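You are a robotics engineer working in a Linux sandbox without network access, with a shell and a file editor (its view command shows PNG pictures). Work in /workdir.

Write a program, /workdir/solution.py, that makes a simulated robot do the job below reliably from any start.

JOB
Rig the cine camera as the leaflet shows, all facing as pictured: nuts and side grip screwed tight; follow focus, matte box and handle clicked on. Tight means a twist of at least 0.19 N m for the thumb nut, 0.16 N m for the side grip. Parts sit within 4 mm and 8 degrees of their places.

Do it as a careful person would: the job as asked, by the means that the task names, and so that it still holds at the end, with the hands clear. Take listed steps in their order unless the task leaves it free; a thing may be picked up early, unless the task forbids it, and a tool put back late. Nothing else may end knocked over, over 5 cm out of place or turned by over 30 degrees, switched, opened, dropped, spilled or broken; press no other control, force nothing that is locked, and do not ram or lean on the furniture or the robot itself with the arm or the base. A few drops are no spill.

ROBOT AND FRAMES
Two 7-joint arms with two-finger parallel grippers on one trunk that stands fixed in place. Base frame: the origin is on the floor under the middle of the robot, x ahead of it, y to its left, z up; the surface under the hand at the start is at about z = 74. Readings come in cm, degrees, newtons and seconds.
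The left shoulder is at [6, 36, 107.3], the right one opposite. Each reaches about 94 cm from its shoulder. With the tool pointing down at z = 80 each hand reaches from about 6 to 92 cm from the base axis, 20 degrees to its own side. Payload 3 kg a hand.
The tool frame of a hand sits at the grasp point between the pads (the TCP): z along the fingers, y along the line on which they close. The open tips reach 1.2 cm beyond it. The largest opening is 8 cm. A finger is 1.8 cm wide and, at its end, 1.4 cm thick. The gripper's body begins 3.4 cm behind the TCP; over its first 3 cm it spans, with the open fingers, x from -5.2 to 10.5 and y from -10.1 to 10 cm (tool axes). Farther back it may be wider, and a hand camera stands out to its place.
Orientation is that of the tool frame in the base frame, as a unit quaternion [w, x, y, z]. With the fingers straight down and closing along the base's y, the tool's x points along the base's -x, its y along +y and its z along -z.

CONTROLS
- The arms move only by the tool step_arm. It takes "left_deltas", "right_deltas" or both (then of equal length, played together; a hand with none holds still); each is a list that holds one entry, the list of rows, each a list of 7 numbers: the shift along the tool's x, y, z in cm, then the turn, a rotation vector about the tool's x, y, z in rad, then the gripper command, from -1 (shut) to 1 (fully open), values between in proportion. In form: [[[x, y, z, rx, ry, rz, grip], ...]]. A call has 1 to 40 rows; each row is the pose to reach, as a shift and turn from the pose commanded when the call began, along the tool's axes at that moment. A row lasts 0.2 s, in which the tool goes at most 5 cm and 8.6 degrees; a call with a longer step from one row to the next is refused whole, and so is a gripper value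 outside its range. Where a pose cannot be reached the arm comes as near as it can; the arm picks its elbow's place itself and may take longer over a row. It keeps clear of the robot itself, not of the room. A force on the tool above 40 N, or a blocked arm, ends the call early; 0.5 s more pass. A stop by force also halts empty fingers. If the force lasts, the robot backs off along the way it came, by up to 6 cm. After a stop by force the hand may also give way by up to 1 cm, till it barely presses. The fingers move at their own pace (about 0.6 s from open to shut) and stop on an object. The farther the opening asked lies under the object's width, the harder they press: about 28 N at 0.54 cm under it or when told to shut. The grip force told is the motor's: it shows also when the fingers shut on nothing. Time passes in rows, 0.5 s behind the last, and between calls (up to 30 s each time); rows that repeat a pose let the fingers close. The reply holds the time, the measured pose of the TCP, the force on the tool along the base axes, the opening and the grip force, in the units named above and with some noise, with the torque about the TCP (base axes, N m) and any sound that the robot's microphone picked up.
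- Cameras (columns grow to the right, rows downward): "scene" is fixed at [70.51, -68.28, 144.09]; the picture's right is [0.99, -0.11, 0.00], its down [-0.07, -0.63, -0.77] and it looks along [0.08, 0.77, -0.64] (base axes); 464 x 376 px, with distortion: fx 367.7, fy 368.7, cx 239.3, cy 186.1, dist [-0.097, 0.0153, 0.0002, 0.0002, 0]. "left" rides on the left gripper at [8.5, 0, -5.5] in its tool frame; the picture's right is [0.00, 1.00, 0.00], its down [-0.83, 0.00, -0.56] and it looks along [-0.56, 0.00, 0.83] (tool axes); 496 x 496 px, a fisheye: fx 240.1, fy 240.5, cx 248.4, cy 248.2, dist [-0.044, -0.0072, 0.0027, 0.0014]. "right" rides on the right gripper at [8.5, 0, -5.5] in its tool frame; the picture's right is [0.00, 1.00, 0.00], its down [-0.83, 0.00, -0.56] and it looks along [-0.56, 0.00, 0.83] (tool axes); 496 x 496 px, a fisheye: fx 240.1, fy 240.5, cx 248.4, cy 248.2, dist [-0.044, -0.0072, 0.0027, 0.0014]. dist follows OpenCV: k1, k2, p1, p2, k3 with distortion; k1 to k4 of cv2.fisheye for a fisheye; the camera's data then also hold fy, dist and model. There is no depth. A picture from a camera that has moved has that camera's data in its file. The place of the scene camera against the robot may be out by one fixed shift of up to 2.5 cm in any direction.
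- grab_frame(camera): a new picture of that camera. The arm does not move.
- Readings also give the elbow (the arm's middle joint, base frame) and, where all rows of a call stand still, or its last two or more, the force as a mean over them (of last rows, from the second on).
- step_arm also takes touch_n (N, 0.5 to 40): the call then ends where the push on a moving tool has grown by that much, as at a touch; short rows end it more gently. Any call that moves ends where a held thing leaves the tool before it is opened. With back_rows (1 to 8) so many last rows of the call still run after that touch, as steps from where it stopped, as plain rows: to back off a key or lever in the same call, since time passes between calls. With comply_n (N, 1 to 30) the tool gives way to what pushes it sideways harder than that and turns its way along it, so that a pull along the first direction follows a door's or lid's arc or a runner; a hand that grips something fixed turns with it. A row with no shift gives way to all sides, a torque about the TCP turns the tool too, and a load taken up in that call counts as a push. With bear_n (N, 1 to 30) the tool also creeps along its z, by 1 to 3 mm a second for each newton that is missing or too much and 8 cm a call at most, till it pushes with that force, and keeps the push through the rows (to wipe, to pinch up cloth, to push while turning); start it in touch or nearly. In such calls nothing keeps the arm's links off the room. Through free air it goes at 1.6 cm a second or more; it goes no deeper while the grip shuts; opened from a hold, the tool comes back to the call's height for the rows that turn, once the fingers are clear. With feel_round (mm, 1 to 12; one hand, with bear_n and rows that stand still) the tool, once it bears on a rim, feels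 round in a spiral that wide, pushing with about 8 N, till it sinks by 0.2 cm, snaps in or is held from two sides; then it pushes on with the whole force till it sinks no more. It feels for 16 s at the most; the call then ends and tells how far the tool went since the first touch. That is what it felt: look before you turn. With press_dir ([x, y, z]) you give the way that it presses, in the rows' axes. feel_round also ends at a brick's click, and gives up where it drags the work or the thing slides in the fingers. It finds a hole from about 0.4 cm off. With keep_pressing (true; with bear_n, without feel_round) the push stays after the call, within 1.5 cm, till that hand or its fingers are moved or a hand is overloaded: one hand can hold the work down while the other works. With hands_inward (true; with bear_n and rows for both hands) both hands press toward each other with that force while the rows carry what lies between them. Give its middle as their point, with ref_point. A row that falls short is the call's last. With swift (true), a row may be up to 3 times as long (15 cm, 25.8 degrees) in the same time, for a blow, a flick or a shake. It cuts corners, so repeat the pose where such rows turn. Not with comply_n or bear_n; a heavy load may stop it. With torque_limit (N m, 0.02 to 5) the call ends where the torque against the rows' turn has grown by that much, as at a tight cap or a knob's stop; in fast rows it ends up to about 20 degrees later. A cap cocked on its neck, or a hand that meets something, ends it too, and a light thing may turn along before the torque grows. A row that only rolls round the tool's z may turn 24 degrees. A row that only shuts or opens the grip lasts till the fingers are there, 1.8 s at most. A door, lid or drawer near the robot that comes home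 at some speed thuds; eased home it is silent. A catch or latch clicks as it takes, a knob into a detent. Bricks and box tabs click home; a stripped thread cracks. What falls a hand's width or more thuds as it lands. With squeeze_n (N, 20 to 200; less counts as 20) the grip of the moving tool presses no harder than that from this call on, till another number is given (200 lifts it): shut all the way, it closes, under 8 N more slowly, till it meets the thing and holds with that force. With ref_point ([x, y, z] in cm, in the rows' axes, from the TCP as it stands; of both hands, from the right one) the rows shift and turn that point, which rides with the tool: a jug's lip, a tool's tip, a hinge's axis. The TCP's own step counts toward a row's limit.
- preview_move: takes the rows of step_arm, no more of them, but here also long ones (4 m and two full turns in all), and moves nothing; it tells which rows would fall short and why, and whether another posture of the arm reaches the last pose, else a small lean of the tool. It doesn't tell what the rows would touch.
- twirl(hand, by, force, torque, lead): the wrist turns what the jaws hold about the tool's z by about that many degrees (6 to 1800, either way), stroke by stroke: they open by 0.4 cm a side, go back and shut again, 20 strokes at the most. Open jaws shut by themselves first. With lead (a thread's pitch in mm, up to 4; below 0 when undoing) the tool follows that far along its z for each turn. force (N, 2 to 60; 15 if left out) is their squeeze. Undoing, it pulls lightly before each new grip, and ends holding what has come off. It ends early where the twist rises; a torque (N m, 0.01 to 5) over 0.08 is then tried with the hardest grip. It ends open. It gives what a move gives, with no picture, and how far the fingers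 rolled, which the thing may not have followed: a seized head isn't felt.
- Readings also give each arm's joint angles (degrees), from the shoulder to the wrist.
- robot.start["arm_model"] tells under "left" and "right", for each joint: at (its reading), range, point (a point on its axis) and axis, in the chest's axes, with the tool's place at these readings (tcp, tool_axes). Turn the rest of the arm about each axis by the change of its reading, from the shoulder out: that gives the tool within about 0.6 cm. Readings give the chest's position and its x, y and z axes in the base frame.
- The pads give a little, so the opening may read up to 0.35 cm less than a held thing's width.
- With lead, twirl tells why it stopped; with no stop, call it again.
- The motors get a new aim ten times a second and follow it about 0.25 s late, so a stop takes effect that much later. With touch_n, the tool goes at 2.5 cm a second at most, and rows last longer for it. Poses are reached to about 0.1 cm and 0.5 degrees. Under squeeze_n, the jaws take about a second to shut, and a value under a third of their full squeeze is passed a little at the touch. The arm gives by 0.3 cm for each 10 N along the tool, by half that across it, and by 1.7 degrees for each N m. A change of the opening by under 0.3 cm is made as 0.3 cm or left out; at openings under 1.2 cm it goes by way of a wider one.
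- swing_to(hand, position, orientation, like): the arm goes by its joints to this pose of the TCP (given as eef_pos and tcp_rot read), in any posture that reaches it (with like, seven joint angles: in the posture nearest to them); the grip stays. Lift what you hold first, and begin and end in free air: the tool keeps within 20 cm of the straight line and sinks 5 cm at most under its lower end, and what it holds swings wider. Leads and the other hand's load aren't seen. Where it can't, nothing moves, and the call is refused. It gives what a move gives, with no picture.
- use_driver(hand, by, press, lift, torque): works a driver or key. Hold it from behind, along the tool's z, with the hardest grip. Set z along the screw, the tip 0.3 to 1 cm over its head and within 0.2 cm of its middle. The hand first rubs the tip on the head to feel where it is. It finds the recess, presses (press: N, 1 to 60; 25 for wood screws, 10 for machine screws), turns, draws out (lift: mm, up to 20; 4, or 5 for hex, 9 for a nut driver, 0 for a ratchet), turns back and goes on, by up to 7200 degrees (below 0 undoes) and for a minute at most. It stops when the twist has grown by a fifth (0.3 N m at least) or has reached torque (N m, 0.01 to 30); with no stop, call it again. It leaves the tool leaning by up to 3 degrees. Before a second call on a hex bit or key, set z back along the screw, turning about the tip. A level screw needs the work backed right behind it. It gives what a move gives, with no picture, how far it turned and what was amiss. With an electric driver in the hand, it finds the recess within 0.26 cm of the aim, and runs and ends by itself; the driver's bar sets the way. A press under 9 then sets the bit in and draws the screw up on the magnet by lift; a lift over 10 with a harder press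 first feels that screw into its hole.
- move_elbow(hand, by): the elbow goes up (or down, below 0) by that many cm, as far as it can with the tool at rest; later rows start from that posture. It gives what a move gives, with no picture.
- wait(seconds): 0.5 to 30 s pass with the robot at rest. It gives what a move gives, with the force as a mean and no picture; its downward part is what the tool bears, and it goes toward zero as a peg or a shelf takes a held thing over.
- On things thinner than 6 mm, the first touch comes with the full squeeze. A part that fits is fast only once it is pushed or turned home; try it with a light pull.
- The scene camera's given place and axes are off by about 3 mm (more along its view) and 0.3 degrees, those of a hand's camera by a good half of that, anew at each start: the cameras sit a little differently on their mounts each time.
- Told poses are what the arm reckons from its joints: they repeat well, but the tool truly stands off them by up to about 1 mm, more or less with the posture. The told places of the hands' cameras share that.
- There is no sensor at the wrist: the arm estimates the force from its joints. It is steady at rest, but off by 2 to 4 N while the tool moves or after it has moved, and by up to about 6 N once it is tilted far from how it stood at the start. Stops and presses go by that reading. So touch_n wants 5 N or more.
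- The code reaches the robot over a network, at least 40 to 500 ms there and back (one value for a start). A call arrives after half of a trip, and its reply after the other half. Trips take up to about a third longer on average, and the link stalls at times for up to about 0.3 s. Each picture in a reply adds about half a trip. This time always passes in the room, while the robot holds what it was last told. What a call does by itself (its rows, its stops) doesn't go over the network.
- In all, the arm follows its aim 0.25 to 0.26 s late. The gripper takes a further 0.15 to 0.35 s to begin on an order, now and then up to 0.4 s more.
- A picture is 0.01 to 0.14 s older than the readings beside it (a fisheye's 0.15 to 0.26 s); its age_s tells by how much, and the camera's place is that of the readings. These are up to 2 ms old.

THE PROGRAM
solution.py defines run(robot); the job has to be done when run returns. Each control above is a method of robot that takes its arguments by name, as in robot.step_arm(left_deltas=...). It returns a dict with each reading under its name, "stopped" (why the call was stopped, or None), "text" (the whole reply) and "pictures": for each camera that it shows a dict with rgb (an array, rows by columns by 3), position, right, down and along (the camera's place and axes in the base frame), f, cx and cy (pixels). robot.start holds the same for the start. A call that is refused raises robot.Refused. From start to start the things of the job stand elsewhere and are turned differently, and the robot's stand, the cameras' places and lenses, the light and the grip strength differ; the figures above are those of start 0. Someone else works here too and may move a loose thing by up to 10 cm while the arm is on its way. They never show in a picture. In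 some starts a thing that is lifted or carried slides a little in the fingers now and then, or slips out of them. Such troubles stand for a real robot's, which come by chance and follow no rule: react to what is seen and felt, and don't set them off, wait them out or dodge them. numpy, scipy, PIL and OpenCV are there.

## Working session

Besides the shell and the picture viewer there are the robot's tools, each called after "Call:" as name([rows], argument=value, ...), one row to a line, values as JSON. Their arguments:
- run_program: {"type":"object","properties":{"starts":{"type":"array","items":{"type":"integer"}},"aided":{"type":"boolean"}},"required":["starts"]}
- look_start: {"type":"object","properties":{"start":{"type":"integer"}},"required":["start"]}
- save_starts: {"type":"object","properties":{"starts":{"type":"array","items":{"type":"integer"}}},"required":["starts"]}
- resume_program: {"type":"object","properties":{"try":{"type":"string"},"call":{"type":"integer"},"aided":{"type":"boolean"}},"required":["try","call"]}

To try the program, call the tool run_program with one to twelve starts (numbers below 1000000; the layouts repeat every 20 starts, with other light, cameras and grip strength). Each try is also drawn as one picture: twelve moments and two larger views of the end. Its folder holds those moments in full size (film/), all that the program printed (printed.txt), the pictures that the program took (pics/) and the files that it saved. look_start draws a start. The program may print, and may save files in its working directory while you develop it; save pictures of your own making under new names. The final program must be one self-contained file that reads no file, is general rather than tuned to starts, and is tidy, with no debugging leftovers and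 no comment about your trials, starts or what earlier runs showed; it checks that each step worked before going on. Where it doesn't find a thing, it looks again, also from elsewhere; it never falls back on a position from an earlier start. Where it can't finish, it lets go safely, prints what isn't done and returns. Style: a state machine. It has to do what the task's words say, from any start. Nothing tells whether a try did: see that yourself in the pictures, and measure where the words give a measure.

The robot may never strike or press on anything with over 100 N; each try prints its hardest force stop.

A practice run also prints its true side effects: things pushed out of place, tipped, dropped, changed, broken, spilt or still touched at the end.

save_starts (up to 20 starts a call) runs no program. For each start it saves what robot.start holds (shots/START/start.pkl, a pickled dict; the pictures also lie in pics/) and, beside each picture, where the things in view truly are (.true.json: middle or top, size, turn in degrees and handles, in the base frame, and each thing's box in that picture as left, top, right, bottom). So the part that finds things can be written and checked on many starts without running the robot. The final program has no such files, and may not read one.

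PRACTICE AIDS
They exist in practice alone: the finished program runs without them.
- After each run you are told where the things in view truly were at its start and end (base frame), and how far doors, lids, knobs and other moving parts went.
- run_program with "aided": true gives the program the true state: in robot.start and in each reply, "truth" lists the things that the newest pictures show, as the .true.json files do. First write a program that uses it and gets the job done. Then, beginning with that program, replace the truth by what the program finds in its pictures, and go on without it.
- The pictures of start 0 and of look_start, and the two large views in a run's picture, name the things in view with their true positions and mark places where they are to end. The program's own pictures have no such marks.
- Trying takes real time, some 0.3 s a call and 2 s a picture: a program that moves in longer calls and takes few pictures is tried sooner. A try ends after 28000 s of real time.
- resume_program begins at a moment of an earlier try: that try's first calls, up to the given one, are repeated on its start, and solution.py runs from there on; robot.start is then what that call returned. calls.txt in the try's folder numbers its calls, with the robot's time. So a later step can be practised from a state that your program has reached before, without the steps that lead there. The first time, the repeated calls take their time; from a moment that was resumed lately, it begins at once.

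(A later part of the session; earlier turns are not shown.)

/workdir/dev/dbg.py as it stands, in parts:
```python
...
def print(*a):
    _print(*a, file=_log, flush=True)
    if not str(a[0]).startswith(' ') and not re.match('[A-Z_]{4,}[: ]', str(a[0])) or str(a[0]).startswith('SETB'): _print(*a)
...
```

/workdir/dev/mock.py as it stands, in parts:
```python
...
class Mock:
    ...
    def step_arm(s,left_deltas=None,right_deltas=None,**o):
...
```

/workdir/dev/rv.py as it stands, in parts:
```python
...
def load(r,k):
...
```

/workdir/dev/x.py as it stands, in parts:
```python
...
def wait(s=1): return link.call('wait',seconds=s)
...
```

```bash
cd /workdir && grep -h -A22 "PLAN top handle" runs/041_start2*/log.txt | grep -E "PLAN|refit_held|height|snap" | cut -c1-200; echo; grep -n "top plate" runs/041_start206/log.txt | grep -v "stock" | cut -c1-210 | head -60
```

```text
PLAN top handle right p2 mount lean 0/0 op 3.0/3.0 goal [55.8  0.5 86. ] -90 x [0.  0.  6.3] w1.0
     refit_held top handle 0.70*0.00 0.70*0.00 moved [-0.0, 0.02, 0.01] [0.2, 0.4, 0.2] ERR [0.01, -0.01, -0.11] yaw 0.1 tilt 0.9/1.0
     refit_held top handle 0.69*0.00 0.68*0.00 moved [-0.02, 0.01, 0.0] [-0.0, 0.6, 0.3] ERR [0.03, 0.06, -0.06] yaw 0.3 tilt 0.9/0.0
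PLAN top handle right p2 mount lean 0/0 op 3.0/3.0 goal [ 54.2 -10.7  86. ] -91 x [0.  0.  6.3] w1.0
     refit_held top handle 0.73*0.00 0.73*0.00 moved [-0.04, -0.01, 0.04] [-0.1, 1.0, 0.5] ERR [-0.0, -0.04, -0.01] yaw 0.9 tilt 1.3/0.0
     refit_held top handle 0.70*0.00 0.67*0.00 moved [-0.04, -0.0, 0.01] [-0.0, 0.9, 0.2] ERR [0.02, -0.05, 0.02] yaw 0.5 tilt 1.4/0.0
PLAN top handle right p2 mount lean 0/0 op 3.0/3.0 goal [64.2  5.4 86. ] -80 x [0.  0.  6.3] w1.0
     refit_held top handle 0.73*0.00 0.72*0.00 moved [0.03, -0.03, 0.03] [-0.3, 0.4, 0.4] ERR [0.02, -0.04, -0.07] yaw 0.2 tilt 0.7/0.0
     refit_held top handle 0.70*0.00 0.66*0.00 moved [-0.02, -0.0, 0.0] [-0.1, 0.6, 0.2] ERR [0.07, -0.09, -0.08] yaw 0.4 tilt 0.6/0.0

2:caught {'top plate': 0.65, 'side grip': 0.73} shifts ['thumb nut', 'matte box']
485:PLAN top plate right p0 mount lean 15/15 op 7.5/8.0 goal [55.7  2.7 85.1] -90 x [0.  0.  1.2] w7.0
486:APPROACH: top plate t717 cpu86
492:     fit top plate 0.62*1.00 moved [-0.14, 0.0, 0.11] [0.3, 0.6, 0.0] ERR [0.0, 0.05, 0.04] yaw 0.3 tilt 0.3/0.0
493:GRASP: top plate t728 cpu87
498:ALIGN: top plate t737 cpu87
501:LOWER: top plate t741 cpu87
506:top plate: it slipped out of the fingers
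507:RECOVER: top plate t756 cpu87
509:SURVEY: top plate t758 cpu87
543:PLAN top plate right p1 mount lean 10/0 op 3.0/3.0 goal [55.7  2.7 85.2] -90 x [2.1 0.  2.1] w1.0
544:APPROACH: top plate t801 cpu92
549:     fit top plate 0.59*0.83 moved [-0.06, 0.0, -0.09] [-0.4, -0.0, 0.1] ERR [-0.01, 0.01, 0.07] yaw 0.4 tilt 10.3/10.0
550:GRASP: top plate t817 cpu93
555:ALIGN: top plate t825 cpu93
559:     refit_held top plate 0.64*0.00 0.64*0.00 moved [-0.02, 0.04, -0.03] [-0.3, 0.7, -0.2] ERR [-0.07, 0.0, -0.01] yaw -0.4 tilt 0.8/1.0
563:     refit_held top plate 0.63*0.00 0.63*0.00 moved [-0.0, 0.0, -0.01] [-0.0, 0.1, 0.0] ERR [-0.05, 0.05, -0.03] yaw 0.1 tilt 0.4/0.0
564:INSERT: top plate t832 cpu94
573:top plate: it doesn't go onto its seat
574:RECOVER: top plate t846 cpu94
576:ALIGN: top plate t849 cpu94
580:     refit_held top plate 0.61*0.00 0.60*0.00 moved [0.01, -0.01, -0.01] [-0.3, -0.3, 0.1] ERR [0.03, 0.02, 0.04] yaw 0.2 tilt 0.0/0.0
584:     refit_held top plate 0.60*0.00 0.61*0.00 moved [-0.01, 0.0, 0.0] [-0.1, 0.2, -0.0] ERR [-0.03, -0.02, 0.02] yaw 0.1 tilt 0.2/0.0
585:INSERT: top plate t853 cpu95
594:top plate: it doesn't go onto its seat
595:RECOVER: top plate t868 cpu95
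597:SURVEY: top plate t870 cpu95
620:ALIGN: top plate t909 cpu97
624:     refit_held top plate 0.62*0.00 0.61*0.00 moved [0.0, -0.0, 0.0] [-0.1, -0.1, -0.0] ERR [-0.06, 0.06, 0.04] yaw -0.2 tilt 0.4/0.0
628:     refit_held top plate 0.61*0.00 0.62*0.00 moved [-0.01, 0.0, 0.0] [-0.0, 0.1, 0.0] ERR [-0.01, 0.05, 0.04] yaw -0.2 tilt 0.4/0.0
629:INSERT: top plate t917 cpu98
638:top plate: it doesn't go onto its seat
639:RECOVER: top plate t932 cpu98
641:DIVERT: top plate t935 cpu98
642:SET_DOWN: top plate t935 cpu98
646:     refit_held top plate 0.71*0.00 0.71*0.00 moved [-0.06, 0.04, -0.0] [2.3, 3.2, -0.0] ERR [-0.03, -0.0, 0.0] yaw -0.4 tilt 4.1/4.0
652:     fit top plate 0.64*0.97 moved [-0.1, -0.13, -0.0] [-0.3, 0.1, 0.1] ERR [0.0, 0.01, -0.01] yaw 0.5 tilt 0.3/0.0
653:PLAN top plate right p0 mount lean 0/0 op 8.0/8.0 goal [55.7  2.8 85.2] -90 x [0.  0.  1.2] w7.0
654:APPROACH: top plate t953 cpu99
658:     fit top plate 0.62*0.99 moved [0.04, -0.0, 0.01] [0.5, 0.1, -0.0] ERR [0.05, 0.0, -0.0] yaw 0.5 tilt 0.2/0.0
659:GRASP: top plate t957 cpu99
664:ALIGN: top plate t965 cpu99
668:     refit_held top plate 0.60*0.00 0.60*0.00 moved [-0.01, -0.0, -0.01] [-0.1, -0.5, -0.0] ERR [0.02, 0.01, -0.04] yaw -0.0 tilt 0.4/0.0
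672:     refit_held top plate 0.58*0.00 0.57*0.00 moved [-0.01, 0.0, 0.0] [-0.0, 0.1, -0.0] ERR [0.03, 0.04, -0.05] yaw -0.1 tilt 0.3/0.0
673:INSERT: top plate t974 cpu100
677:RELEASE: top plate t980 cpu100
682:     fit top plate 0.65*0.90 moved [-0.02, 0.01, 0.04] [-1.4, 0.3, 0.1] ERR [0.0, -0.02, 0.11] yaw 0.3 tilt 1.4/2.0
901:     fit top plate 0.64*0.88 moved [0.02, 0.0, 0.0] [0.2, 0.2, 0.1] ERR [0.03, 0.06, 0.02] yaw -0.4 tilt 0.3/0.0
906:     fit top plate 0.61*0.84 moved [0.0, -0.0, 0.01] [0.2, 0.1, 0.1] ERR [0.01, 0.05, 0.02] yaw -0.3 tilt 0.4/0.0
966:     fit top plate 0.63*0.94 moved [-0.0, 0.01, -0.0] [-0.1, 0.0, -0.2] ERR [-0.03, 0.05, -0.03] yaw -0.4 tilt 0.4/0.0
971:     fit top plate 0.62*0.90 moved [-0.01, -0.01, -0.0] [-0.1, 0.1, -0.1] ERR [-0.04, 0.05, -0.01] yaw -0.5 tilt 0.4/0.0
1049:     fit top plate 0.59*0.73 moved [0.04, 0.02, 0.12] [0.9, -0.5, -0.1] ERR [-0.03, 0.01, 0.13] yaw -0.5 tilt 0.9/0.0
1060:SETBACKS {'side grip': 1, 'matte box': 1, 'top plate': 4, 'thumb nut': 1} t 1508 cpu 124 views 143
```

```bash
cd /workdir && sed -n 556,594p runs/041_start206/log.txt | sed 's/the force on the tool changed.*/TOUCH/' | cut -c1-250; sed -n 660,684p runs/041_start206/log.txt | sed 's/the force on the tool changed.*/TOUCH/' | cut -c1-250; grep -n -A8 "def top_plate" src/20_models.py
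```

```text
   #371 t829 r n14  -> [55.67, 0.72, 92.7] w0.97 F[0, -1, -1] G32 Tz-0.09 yaw180 J30,22,7,111,-3,48,39 
   #372 view 82 right
     refit_rig rod base 0.51*0.76 moved [0.01, 0.11, -0.06] [0.0, -0.0, 0.1] ERR [0.07, 0.09, -0.03] yaw 0.2 tilt 0.0/0.0
     refit_held top plate 0.64*0.00 0.64*0.00 moved [-0.02, 0.04, -0.03] [-0.3, 0.7, -0.2] ERR [-0.07, 0.0, -0.01] yaw -0.4 tilt 0.8/1.0
   #373 t832 r n7 {'touch_n': 8} -> [55.7, 0.75, 89.76] w0.97 F[0, 0, -1] G32 Tz0.16 yaw180 J30,24,7,112,-4,43,39 
   #374 view 83 right
     refit_rig rod base 0.49*0.74 moved [0.01, -0.0, 0.0] [0.0, -0.0, 0.0] ERR [0.08, 0.09, -0.03] yaw 0.3 tilt 0.1/0.0
     refit_held top plate 0.63*0.00 0.63*0.00 moved [-0.0, 0.0, -0.01] [-0.0, 0.1, 0.0] ERR [-0.05, 0.05, -0.03] yaw 0.1 tilt 0.4/0.0
INSERT: top plate t832 cpu94
   #375 t834 r n2  -> [55.7, 0.75, 89.5] w0.97 F[0, 0, -2] G32 Tz0.22 yaw180 J30,25,7,112,-4,43,39 
   #376 t836 r n15 {'touch_n': 7} -> [55.67, 0.74, 89.05] w0.97 F[-1, 0, -2] G32 Tz0.11 yaw180 J30,25,7,112,-4,42,39 stopped in row 7 (right hand): TOUCH
   #377 t838 r n12 {'touch_n': 7} -> [55.68, 0.73, 88.1] w0.97 F[-1, 1, 0] G32 Tz0.00 yaw180 J30,26,6,112,-4,41,39 stopped in row 7 (right hand): TOUCH
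   #378 t839 r n10 {'touch_n': 7} -> [55.68, 0.72, 88.1] w0.97 F[-1, 1, 0] G32 Tz0.01 yaw180 J30,26,6,112,-4,41,39 stopped in row 5 (right hand): TOUCH
   #379 t841 r n10 {'touch_n': 7} -> [55.68, 0.72, 88.1] w0.97 F[-1, 1, 0] G32 Tz0.00 yaw180 J30,26,6,112,-4,41,39 stopped in row 5 (right hand): TOUCH
   #380 t843 r n10 {'touch_n': 7} -> [55.68, 0.72, 88.1] w0.97 F[-1, 2, 0] G32 Tz-0.01 yaw180 J30,26,6,112,-4,41,39 stopped in row 5 (right hand): TOUCH
   #381 t844 r n10 {'touch_n': 7} -> [55.68, 0.72, 88.1] w0.97 F[-1, 1, 0] G32 Tz0.01 yaw180 J30,26,6,112,-4,41,39 stopped in row 5 (right hand): TOUCH
   #382 t846 r n10 {'touch_n': 7} -> [55.68, 0.72, 88.1] w0.97 F[-1, 1, 0] G32 Tz0.01 yaw180 J30,26,6,112,-4,41,39 stopped in row 5 (right hand): TOUCH
top plate: it doesn't go onto its seat
RECOVER: top plate t846 cpu94
   #383 t849 r n10 {'touch_n': 12} -> [55.7, 0.71, 90.59] w0.97 F[0, 0, -3] G32 Tz-0.19 yaw180 J30,24,7,112,-4,44,39 
ALIGN: top plate t849 cpu94
   #384 t850 r n6  -> [55.68, 0.72, 92.64] w0.97 F[0, -1, -1] G32 Tz-0.08 yaw180 J30,22,7,112,-3,46,39 
   #385 view 84 right
     refit_rig rod base 0.49*0.74 moved [0.01, -0.01, 0.02] [-0.0, -0.0, -0.1] ERR [0.09, 0.08, -0.01] yaw 0.2 tilt 0.1/0.0
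     refit_held top plate 0.61*0.00 0.60*0.00 moved [0.01, -0.01, -0.01] [-0.3, -0.3, 0.1] ERR [0.03, 0.02, 0.04] yaw 0.2 tilt 0.0/0.0
   #386 t853 r n7 {'touch_n': 8} -> [55.72, 0.68, 89.71] w0.97 F[-1, 0, -2] G32 Tz0.14 yaw180 J30,24,7,112,-4,43,39 
   #387 view 85 right
     refit_rig rod base 0.47*0.73 moved [0.0, -0.01, -0.01] [0.0, -0.0, 0.0] ERR [0.09, 0.06, -0.02] yaw 0.2 tilt 0.1/0.0
     refit_held top plate 0.60*0.00 0.61*0.00 moved [-0.01, 0.0, 0.0] [-0.1, 0.2, -0.0] ERR [-0.03, -0.02, 0.02] yaw 0.1 tilt 0.2/0.0
INSERT: top plate t853 cpu95
   #388 t855 r n2  -> [55.69, 0.69, 89.46] w0.97 F[-1, 2, -2] G32 Tz0.12 yaw180 J30,25,7,113,-4,42,39 
   #389 t858 r n15 {'touch_n': 7} -> [55.68, 0.66, 88.11] w0.97 F[-1, 0, 0] G32 Tz-0.05 yaw180 J30,26,7,113,-4,41,39 stopped in row 9 (right hand): TOUCH
   #390 t860 r n10 {'touch_n': 7} -> [55.67, 0.65, 88.11] w0.97 F[-1, 0, 0] G32 Tz-0.03 yaw180 J30,26,7,113,-4,41,39 stopped in row 5 (right hand): TOUCH
   #391 t861 r n10 {'touch_n': 7} -> [55.67, 0.65, 88.11] w0.97 F[-1, 0, 0] G32 Tz-0.02 yaw180 J30,26,7,113,-4,41,39 stopped in row 5 (right hand): TOUCH
   #392 t863 r n10 {'touch_n': 7} -> [55.67, 0.66, 88.11] w0.97 F[0, 0, 0] G32 Tz-0.02 yaw180 J30,26,7,113,-4,41,39 stopped in row 5 (right hand): TOUCH
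   #393 t864 r n10 {'touch_n': 7} -> [55.67, 0.66, 88.11] w0.97 F[0, 0, 0] G32 Tz0.00 yaw180 J30,26,7,113,-4,41,39 stopped in row 5 (right hand): TOUCH
   #394 t866 r n10 {'touch_n': 7} -> [55.67, 0.65, 88.11] w0.97 F[-1, 0, 0] G32 Tz-0.01 yaw180 J30,26,7,113,-4,41,39 stopped in row 5 (right hand): TOUCH
   #395 t868 r n10 {'touch_n': 7} -> [55.67, 0.65, 88.11] w0.97 F[0, 0, 0] G32 Tz-0.01 yaw180 J30,26,7,113,-4,41,39 stopped in row 5 (right hand): TOUCH
top plate: it doesn't go onto its seat
   #442 t958 r n1  -> [55.05, -45.22, 81.32] w8.00 F[-1, -1, -1] G0 Tz0.06 yaw149 J4,21,-14,137,12,24,11 
   #443 t962 r n16 {'touch_n': 7} -> [55.1, -45.2, 75.36] w8.00 F[-1, 0, 0] G0 Tz0.12 yaw149 J1,30,-9,134,17,17,8 
   #444 t964 r n1  -> [55.1, -45.21, 75.36] w6.97 F[0, 0, 1] G32 Tz0.13 yaw149 J1,30,-9,134,17,17,8 
   #445 t965 r n5 {'touch_n': 20} -> [55.07, -45.19, 77.8] w6.97 F[-1, 1, -2] G32 Tz-0.13 yaw149 J2,26,-11,135,15,20,9 
ALIGN: top plate t965 cpu99
   #446 t971 r n25  -> [55.99, 2.73, 92.03] w6.97 F[-1, -1, -1] G32 Tz-0.05 yaw180 J34,24,4,108,-2,48,39 
   #447 view 99 right
     refit_rig rod base 0.50*0.79 moved [0.03, -0.01, -0.03] [-0.0, 0.0, 0.0] ERR [0.11, 0.05, -0.02] yaw 0.2 tilt 0.1/0.0
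     refit_held top plate 0.60*0.00 0.60*0.00 moved [-0.01, -0.0, -0.01] [-0.1, -0.5, -0.0] ERR [0.02, 0.01, -0.04] yaw -0.0 tilt 0.4/0.0
   #448 t974 r n8 {'touch_n': 8} -> [55.71, 2.75, 89.02] w6.97 F[0, 0, -1] G32 Tz-0.05 yaw180 J34,27,4,109,-2,45,39 
   #449 view 100 right
     refit_rig rod base 0.49*0.78 moved [-0.02, 0.0, -0.0] [0.0, -0.0, -0.0] ERR [0.09, 0.05, -0.02] yaw 0.2 tilt 0.1/0.0
     refit_held top plate 0.58*0.00 0.57*0.00 moved [-0.01, 0.0, 0.0] [-0.0, 0.1, -0.0] ERR [0.03, 0.04, -0.05] yaw -0.1 tilt 0.3/0.0
INSERT: top plate t974 cpu100
   #450 t976 r n2  -> [55.73, 2.75, 88.79] w6.97 F[0, -1, -2] G32 Tz-0.06 yaw180 J34,28,4,109,-2,44,39 
   #451 t980 r n15 {'touch_n': 7} -> [55.78, 2.82, 86.59] w6.97 F[0, 0, 1] G32 Tz0.09 yaw180 J34,30,4,109,-2,42,40 stopped in row 14 (right hand): TOUCH
     height 0.08
RELEASE: top plate t980 cpu100
   #452 t981 r n1  -> [55.79, 2.82, 86.58] w7.96 F[0, 0, 1] G0 Tz0.11 yaw180 J34,30,4,109,-2,42,40 
   #453 t983 r n7  -> [55.87, 2.73, 93.59] w7.96 F[0, 0, -1] G0 Tz-0.06 yaw180 J33,23,5,108,-1,50,39 
   #454 view 101 right
     refit_rig rod base 0.54*0.72 moved [0.02, -0.02, 0.02] [-0.0, 0.0, -0.0] ERR [0.11, 0.03, 0.0] yaw 0.2 tilt 0.0/0.0
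     fit top plate 0.65*0.90 moved [-0.02, 0.01, 0.04] [-1.4, 0.3, 0.1] ERR [0.0, -0.02, 0.11] yaw 0.3 tilt 1.4/2.0
PLAN thumb nut right p0 mount lean 0/0 op 4.5/4.5 goal [51.5  0.6 85.9] 0 y [0.  0.  1.8] w2.5
APPROACH: thumb nut t983 cpu101
75:def top_plate():
76-    solids = [box(-3.49, 3.49, -5.29, 5.29, 0, 0.77, SLATE),
77-              box(1.6, 2.6, -0.5, 0.5, 0.77, 1.7, STEEL), box(-2.7, -1.71, 3.5, 4.5, 0.77, 1.7, STEEL)]
78-    return solids + [rod("z", 2.1, s * 4.2, -SKIN, 0.77 + SKIN, 0.36, HOLE, 12) for s in BOTH]
79-
80-
81-def cage_post():
82-    return [rod("z", 0, 0, 0, 7.19, 0.78, RED), rod("z", 0, 0, -SKIN, 7.19 + SKIN, 0.38, HOLE, 12)]
83-
```

```bash
cd /workdir && cat dev/rv.py | head -30; cat > /tmp/tv.py <<'EOF'
import pickle,sys
for k in map(int,sys.argv[2:]):
    d=pickle.load(open(f'/workdir/runs/{sys.argv[1]}/view{k:03d}.pkl','rb'))
    th=[x for x in (d.values() if isinstance(d,dict) else d) if isinstance(x,list) and x and isinstance(x[0],dict)]
    print(k,[(t['name'][-8:],t['centre'],t['tilt']) for t in (th[0] if th else []) if any(n in t['name'] for n in ('post','cine','plate','base'))])
EOF
python3 /tmp/tv.py 041_start206 82 83 85 99 100 101 102 2>&1 | cut -c1-400
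```

```text
from lib import *
import glob
def rdir(r): return glob.glob(f'/workdir/runs/{r}')[0] if '_' in r else glob.glob(f'/workdir/runs/*_start{r}')[-1]
def rdir(r): return sorted(glob.glob(f'/workdir/runs/{r}' if '_' in r else f'/workdir/runs/*_start{r}'))[-1]
def load(r,k):
    d=pickle.load(open(f'{rdir(r)}/view{k:03d}.pkl','rb')); v=View.__new__(View)
    v.rgb=d['rgb'].astype(np.float32)
    for a in('place','tool','focal','middle','dist','white'): setattr(v,a,d[a])
    v.hands=[b for t,o in d['hands'] for b in gripper(t,o)]; P=leaflet()
    for p,T,m in zip(P,d['parts'],d['mounted']): p.place,p.mounted=T,m
    v.held=None; v.bodies=list(v.hands)
    if d['hold']:
        i,T,side=d['hold']; P[i].place=d['hands'][side=='right'][0]@T; v.held=P[i]; v.bodies.append(P[i].body)
    v.parts=P; v.truth=d['truth']; v.d=d; return v
def raw(v,g=.7): return views.gam(v.rgb[...,::-1].astype(np.uint8),g)
if __name__=='__main__':
    ims=[]; span=float(sys.argv[1]); dots=int(sys.argv[2])
    for a in sys.argv[3:]:
        r,ks=a.split(':')
        for k in ks.split(','):
            v=load(r,int(k)); c=apply(v.tool,(0,0,2.5 if v.held else 7))
            if span==0: ims.append(raw(v)); continue
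            ims.append(overlay(v,[p.body for p in v.parts if p.place is not None and np.linalg.norm(p.place[:3,3]-c)<25]*bool(dots),c,span,520,others=v.hands))
    tile(ims,3,'v/a.png')
82 [('rod base', [53.8, 5.3, 80.5], 0), ('e camera', [55.7, 5.7, 81.5], 0), ('op plate', [55.8, 2.8, 91.5], 1), ('age post', [51.4, 0.6, 81.6], 0), ('age post', [59.9, 0.7, 81.6], 0)]
83 [('rod base', [53.8, 5.3, 80.5], 0), ('e camera', [55.7, 5.7, 81.5], 0), ('op plate', [55.8, 2.8, 88.6], 0), ('age post', [51.4, 0.6, 81.6], 0), ('age post', [59.9, 0.7, 81.6], 0)]
85 [('rod base', [53.8, 5.3, 80.5], 0), ('e camera', [55.7, 5.7, 81.5], 0), ('op plate', [55.8, 2.8, 88.5], 0), ('age post', [51.4, 0.6, 81.6], 0), ('age post', [59.9, 0.7, 81.6], 0)]
99 [('rod base', [53.8, 5.3, 80.5], 0), ('e camera', [55.7, 5.7, 81.5], 0), ('op plate', [55.9, 2.7, 91.6], 0), ('age post', [51.4, 0.6, 81.6], 0), ('age post', [59.9, 0.7, 81.6], 0)]
100 [('rod base', [53.8, 5.3, 80.5], 0), ('e camera', [55.7, 5.7, 81.5], 0), ('op plate', [55.6, 2.7, 88.6], 0), ('age post', [51.4, 0.6, 81.6], 0), ('age post', [59.9, 0.7, 81.6], 0)]
101 [('rod base', [53.8, 5.3, 80.5], 0), ('e camera', [55.7, 5.7, 81.5], 0), ('op plate', [55.7, 2.8, 86.0], 2), ('age post', [51.4, 0.6, 81.6], 0), ('age post', [59.9, 0.7, 81.6], 0)]
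102 [('rod base', [53.8, 5.3, 80.5], 0), ('e camera', [55.7, 5.7, 81.5], 0), ('op plate', [55.7, 2.8, 86.0], 2), ('age post', [51.4, 0.6, 81.6], 0), ('age post', [59.9, 0.7, 81.6], 0)]
```

```bash
cd /workdir && grep -n -A22 "def rod_base" src/20_models.py | grep -n -i "steel\|4.83"; for f in runs/0[234]*/log.txt; do awk -v f=$f '/^INSERT: top plate/{s=1; o=""; next} s&&/^   #/{match($0,/-> \[[^]]*\]/); p=substr($0,RSTART+4,RLENGTH-5); split(p,a,", "); o=o" "a[3] (/feel/?"f":""); next} s{print f, o, $0; s=0}' $f; done | sed 's/runs.//; s/.log.txt//' | cut -c1-150
```

```text
4:14-              rod("z", 10.96, -7.5, 0.98, 2.2, 0.3, STEEL, 12),
8:18-        solids += [rod("x", s * 3.0, 2.58, -13.02, -2.1, 0.73, STEEL, 16),
9:19-                   rod("x", s * 3.0, 2.58, 7.01, 13.4, 0.73, STEEL, 16),
11:21-                   rod("z", 4.83, s * 4.2, 3.97, 13.05, 0.29, STEEL, 12),
021_start25  88.5 86.41      height -0.00
021_start26  89.74 89.41 87.53f      height 0.03
021_start31  88.56 88.35 86.41f      height 0.05
022_start27  88.61 86.43      height -0.01
022_start32  88.71 86.48      height -0.01
022_start35  89.69 87.39      height 0.05
023_start20  88.66 87.52 86.65f      height 0.22
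023_start21  89.52 87.25      height 0.04
023_start29  89.48 87.36      height 0.07
026_start10  88.84 86.61      height 0.02
026_start13  88.69 86.49      height 0.03
026_start16  89.53 87.74      height 0.48
026_start17  89.27 87.04      height 0.03
026_start18  89.46 87.28      height 0.09
026_start4  89.44 87.3      height 0.10
026_start8  89.78 87.56      height 0.03
028_start11  88.77 86.6      height 0.06
028_start12  88.87 86.98      height 0.41
028_start15  90.1 87.94      height 0.08
028_start19  89.49 87.24      height 0.05
028_start2  88.69 86.43      height 0.04
028_start3  89.48 87.3      height 0.06
028_start34  88.7 86.51      height 0.03
028_start5  88.6 86.4      height 0.03
028_start6  88.65 86.44      height 0.03
028_start7  88.81 86.54      height 0.03
029_start0  88.79 86.5      height -0.01
029_start13  88.63 86.43      height 0.03
029_start18  89.61 87.39      height 0.09
029_start21  89.51 87.27      height 0.07
029_start24  89.38 87.14      height -0.03
029_start28  88.72 86.47      height 0.05
029_start32  88.93 86.68      height 0.01
029_start9  89.54 87.8 87.32      height 0.06
037_start202  89.26 87.05      height 0.03
037_start218  89.48 87.26      height 0.06
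037_start226  89.44 87.36      height 0.11
037_start229  88.71 86.51      height 0.05
037_start252  89.03 87.48 87.4 87.38 87.26      height 0.49
037_start257  89.5 87.33      height 0.03
037_start277  89.2 87.03      height 0.07
037_start41  89.5 87.22      height 0.03
038_start205  88.76 86.54      height 0.02
038_start214  88.74 87.31 86.93      height 0.45
038_start216  89.51 87.27      height 0.00
039_start203  89.6 88.13 88.02 87.34      height 0.04
039_start207  88.73 86.48      height 0.03
039_start208  88.73 86.52      height 0.03
039_start210  88.73 86.46      height 0.02
039_start211  88.77 86.64      height 0.09
040_start200  88.76 87.05 86.89      height 0.42
040_start210  88.69 86.45      height 0.03
041_start206  89.5 89.05 88.1 88.1 88.1 88.1 88.1 88.1 top plate: it doesn't go onto its seat
041_start206  89.46 88.11 88.11 88.11 88.11 88.11 88.11 88.11 top plate: it doesn't go onto its seat
041_start206  89.53 87.81 87.77 87.79 87.77 87.77 87.75 87.77 top plate: it doesn't go onto its seat
041_start206  88.79 86.59      height 0.08
041_start211  88.72 86.5      height 0.04
041_start230  89.44 87.24      height 0.01
```

```bash
cd /workdir && for f in runs/0{28,29,31,37,38,39,40,41}*/log.txt; do awk -v f=$f '/^INSERT: /{s=1; n=0; o=$2" "$3; next} s&&/^   #/{match($0,/-> \[[^]]*\]/); p=substr($0,RSTART+4,RLENGTH-5); split(p,a,", "); o=o" "a[3] (/feel/?"f":""); n++; next} s{if(n>3||$0!~/height/)print f, o, $0; s=0}' $f; done | sed 's/runs.//; s/.log.txt//' | cut -c1-170; cat runs/0{28,29,31,37,38,39,40,41}*/log.txt | grep -c "^INSERT"
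```

```text
028_start11 cage post 93.65 89.52 89.07 88.59 88.24 cage post: it doesn't go onto its seat
028_start11 cage post 93.6 93.36 93.35 85.04f 84.69      height 0.46
028_start12 microphone t934 90.02 89.58 89.57 88.78f      height 0.07
028_start12 top handle 91.29 90.91 90.9 90.19f      height 0.24
028_start15 cage post 93.64 89.01 88.21 87.4 87.08 cage post: it doesn't go onto its seat
028_start15 orange filter 96.46 91.31 90.84 90.11 89.84 orange filter: it doesn't go onto its seat
028_start19 side grip 83.89 83.84 83.83 83.05f      height 0.70
028_start19 top handle 91.19 90.82 90.82 90.15f      height 0.24
028_start2 microphone t853 90.07 89.64 89.63 88.81f      height 0.08
028_start2 top handle 91.23 90.82 90.81 90.12f      height 0.26
028_start3 cage post 93.57 85.64 85.19 84.73 84.42      height 0.23
028_start3 cage post 93.51 87.39 87.08 86.54 86.29 cage post: it doesn't go onto its seat
028_start3 cage post 93.44 85.51 85.18 84.67 84.11      height 0.10
028_start5 microphone t889 90.16 89.73 89.72 88.92f      height 0.08
028_start6 top handle 91.21 90.81 90.81 90.14f      height 0.25
028_start7 top handle 91.16 90.78 90.76 89.93f      height 0.06
028_start7 field monitor 98.33 97.79 97.77 96.94f      height -0.08
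029_start0 thumb nut 89.24 88.81 88.81 88.4f      height 0.59
029_start13 thumb nut 89.23 88.78 88.74 88.41f      height 0.66
029_start13 microphone t1168 90.07 89.66 89.65 88.85f      height 0.07
029_start21 orange filter 97.5 90.81 89.76 89.75 89.75 89.75 89.75 89.75 orange filter: it doesn't go onto its seat
029_start24 thumb nut 89.2 88.85 88.82 87.73f      height -0.08
029_start32 field monitor 98.29 97.76 97.79 96.88f      height -0.07
029_start9 cage post 93.63 93.18 85.22 84.19      height 0.02
029_start9 thumb nut 89.18 88.73 88.71 88.33f      height 0.60
029_start9 top handle 91.2 90.82 90.81 90.11f      height 0.15
037_start218 top handle 91.09 90.79 90.78 90.07f      height 0.27
037_start226 cage post 95.1 90.69 90.21 86.72 85.65      height -0.00
037_start226 thumb nut 89.33 88.81 88.81 88.45f      height 0.64
037_start226 field monitor 98.19 97.71 97.66 96.92f      height 0.04
037_start229 microphone t1145 89.99 89.57 89.56 88.76f      height 0.07
037_start229 field monitor 98.25 97.79 97.77 96.95f      height -0.05
037_start252 top plate 89.03 87.48 87.4 87.38 87.26      height 0.49
037_start252 field monitor 98.27 97.96 97.96 96.95f      height -0.06
037_start257 field monitor 98.31 97.76 97.77 96.9f      height -0.10
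037_start277 microphone t905 90.06 89.62 89.61 88.78f      height 0.05
037_start277 field monitor 98.37 97.91 97.91 96.91f      height -0.07
038_start214 field monitor 98.31 97.88 97.86 96.87f      height -0.05
038_start216 cage post 93.66 93.23 86.35 84.22      height 0.04
038_start216 microphone t1145 90.06 89.65 89.6 88.86f      height 0.08
038_start216 field monitor 98.42 97.83 97.83 97.02f      height -0.04
039_start203 top plate 89.6 88.13 88.02 87.34      height 0.04
039_start207 teal filter 96.56 96.34 96.34 88.35f      height 0.14
039_start207 top handle 91.19 90.76 90.76 89.93f      height 0.04
039_start210 cage post 93.58 87.35 85.7 85.61 85.59 85.57 84.25      height 0.07
039_start211 battery t1307 85.73 85.02 84.92 83.87f      height -0.09
040_start200 field monitor 98.21 97.63 97.63 96.81f      height -0.07
040_start210 field monitor 98.26 97.79 97.74 96.93f      height -0.01
041_start206 top plate 89.5 89.05 88.1 88.1 88.1 88.1 88.1 88.1 top plate: it doesn't go onto its seat
041_start206 top plate 89.46 88.11 88.11 88.11 88.11 88.11 88.11 88.11 top plate: it doesn't go onto its seat
041_start206 top plate 89.53 87.81 87.77 87.79 87.77 87.77 87.75 87.77 top plate: it doesn't go onto its seat
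041_start206 thumb nut 89.35 88.91 88.91 88.49f      height 0.66
041_start206 field monitor 98.15 97.69 97.65 96.83f      height -0.05
041_start230 field monitor 98.24 97.85 97.85 96.84f      height -0.12
593
```

```bash
cd /workdir && sed -n 376,382p runs/041_start206/calls.txt | cut -c1-200; cat > solution.py <<'EOF'
import numpy as np
def run(robot):
    def P(tag,r): print(tag,r['right_eef_pos'],r['right_wrist_force'],r['right_grip_width'],[l for l in r['text'].split('\n') if 'stopped' in l or 'felt' in l or 'feel' in l or 'heard' in l],[(t['centre'],t['yaw'],t['tilt']) for t in r.get('truth') or [] if t['name'] in('top plate','rod base')])
    P('start',robot.start)
    P('look',robot.grab_frame(camera='right') and robot.wait(seconds=0.5))
    r=robot.step_arm(right_deltas=[[[0,0,0.15*k,0,0,0,-1] for k in range(1,11)]],touch_n=7); P('sink',r)
    r=robot.step_arm(right_deltas=[[[0,0,0,0,0,0,-1]]*2],feel_round=4,bear_n=12); P('feel',r); print(r['text'][-400:])
    P('look',robot.grab_frame(camera='right') and robot.wait(seconds=0.5))
    r=robot.step_arm(right_deltas=[[[0,0,0.15*k,0,0,0,-1] for k in range(1,8)]],touch_n=7); P('sink',r)
    r=robot.step_arm(right_deltas=[[[0,0,0,0,0,0,-0.3]]*2]); P('open',r)
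    P('look',robot.grab_frame(camera='right') and robot.wait(seconds=0.5))
EOF
```

```text
376 835.6 s step_arm
377 837.6 s step_arm
378 839.3 s step_arm
379 841.0 s step_arm
380 842.6 s step_arm
381 844.3 s step_arm
382 845.9 s step_arm
```

Call:
resume_program(try="041_start206", call=378, aided=true)

```text
start 206: the program ran to its end; ended at 853 s after 10 calls; force stops 0; side effects: none; picture: runs/042_start206/film.png
truly, at the start (base frame, cm): rod base middle [60.6, 3.8, 80.5], turned 26.0 degrees; cine camera middle [70.5, 31.3, 77.9], turned -90.0 degrees; orange filter frame middle [55.0, 39.5, 79.6], turned -90.0 degrees; teal filter frame middle [55.0, 44.0, 79.6], turned -90.0 degrees; brick battery middle [59.0, 27.2, 78.0], turned -90.0 degrees; top plate middle [57.5, -31.5, 76.1], turned -144.0 degrees; cage post middle [63.6, -15.6, 78.0], turned -94.0 degrees; cage post middle [63.2, -20.6, 78.0], turned -94.0 degrees; camera microphone middle [68.6, -22.6, 76.4], turned -94.0 degrees; field monitor middle [70.5, -32.1, 78.0], turned -94.0 degrees; follow focus middle [55.9, 33.0, 77.0], turned -90.0 degrees; matte box middle [68.5, 43.8, 79.7], turned -90.0 degrees; thumb nut middle [53.6, -15.0, 75.1], turned 86.0 degrees; thumb nut middle [53.2, -20.5, 75.1], turned 86.0 degrees; side grip middle [58.4, -17.8, 78.8], turned 86.0 degrees; top handle middle [74.4, -18.4, 77.4], turned -94.0 degrees
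truly, at the end (base frame, cm): rod base middle [53.8, 5.3, 80.5], turned -90.0 degrees; cine camera middle [55.7, 5.7, 81.5], turned -90.0 degrees; orange filter frame middle [55.7, 16.2, 83.8], turned -90.0 degrees; teal filter frame middle [55.6, 14.3, 83.8], turned -90.0 degrees; brick battery middle [59.0, 27.2, 78.0], turned -90.0 degrees; top plate middle [55.7, 2.7, 86.0], turned -90.0 degrees; cage post middle [51.4, 0.6, 81.6], turned -94.0 degrees; cage post middle [59.9, 0.7, 81.6], turned -65.0 degrees; camera microphone middle [68.7, -22.6, 76.4], turned -94.0 degrees; field monitor middle [70.5, -32.2, 78.0], turned -94.0 degrees; follow focus middle [54.1, 10.2, 78.6], turned -90.0 degrees; matte box middle [55.6, 16.0, 81.3], turned -90.0 degrees; thumb nut middle [54.7, -16.0, 75.1], turned 100.0 degrees; thumb nut middle [53.3, -21.0, 75.1], turned 83.0 degrees; side grip middle [48.2, -5.5, 79.4], turned 28.0 degrees; top handle middle [74.5, -18.4, 77.4], turned -94.0 degrees
start [55.66, 0.74, 88.11] [-0.9, 1.4, -0.4] 0.97 ["stopped in row 5 (right hand): the force on the tool changed by as much as was asked; the commanded pose now lies on the row's line, as far along as the tool got"] [([53.8, 5.3, 80.5], -90.0, 0), ([55.7, 2.8, 86.9], -90.0, 0)]
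look [55.66, 0.74, 88.11] [-1.3, 1.2, -0.1] 0.97 [] [([53.8, 5.3, 80.5], -90.0, 0), ([55.7, 2.8, 86.9], -90.0, 0)]
sink [55.66, 0.74, 88.11] [-0.7, 1.4, -0.4] 0.97 ["stopped in row 4 (right hand): the force on the tool changed by as much as was asked; the commanded pose now lies on the row's line, as far along as the tool got"] [([53.8, 5.3, 80.5], -90.0, 0), ([55.7, 2.8, 86.9], -90.0, 0)]
feel [55.59, 0.6, 87.31] [0.2, 0.1, 0.5] 0.97 ['stopped in row 2 (right hand): it sank and bears again, or is held from two sides; the commanded pose is now the measured one'] [([53.8, 5.3, 80.5], -90.0, 0), ([55.6, 2.7, 86.1], -90.0, 0)]
t_elbow: [24.2, -24.41, 131.79]
right joints allow a turn about the tool's z of: [120.0, -280.0]
the right tool went since the first touch: [-0.1, -0.14, -0.8]
chest position: [0.01, 0.02, 107.31]
chest axes: [[1.0, 0.0, -0.0001], [0.0, 1.0, -0.0001], [0.0001, 0.0001, 1.0]]
stopped in row 2 (right hand): it sank and bears again, or is held from two sides; the commanded pose is now the measured one
look [55.59, 0.6, 87.31] [0.0, 0.0, 1.1] 0.97 [] [([53.8, 5.3, 80.5], -90.0, 0), ([55.6, 2.7, 86.1], -90.0, 0)]
sink [55.61, 0.62, 87.31] [-0.2, 0.3, 1.2] 0.97 ["stopped in row 4 (right hand): the force on the tool changed by as much as was asked; the commanded pose now lies on the row's line, as far along as the tool got"] [([53.8, 5.3, 80.5], -90.0, 0), ([55.7, 2.7, 86.1], -90.0, 0)]
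open [55.61, 0.61, 87.3] [-0.1, 0.5, -0.2] 2.76 [] [([53.8, 5.3, 80.5], -90.0, 0), ([55.7, 2.7, 86.0], -90.0, 2)]
look [55.61, 0.61, 87.3] [0.0, 0.6, -0.2] 2.76 [] [([53.8, 5.3, 80.5], -90.0, 0), ([55.7, 2.7, 86.0], -90.0, 2)]
```

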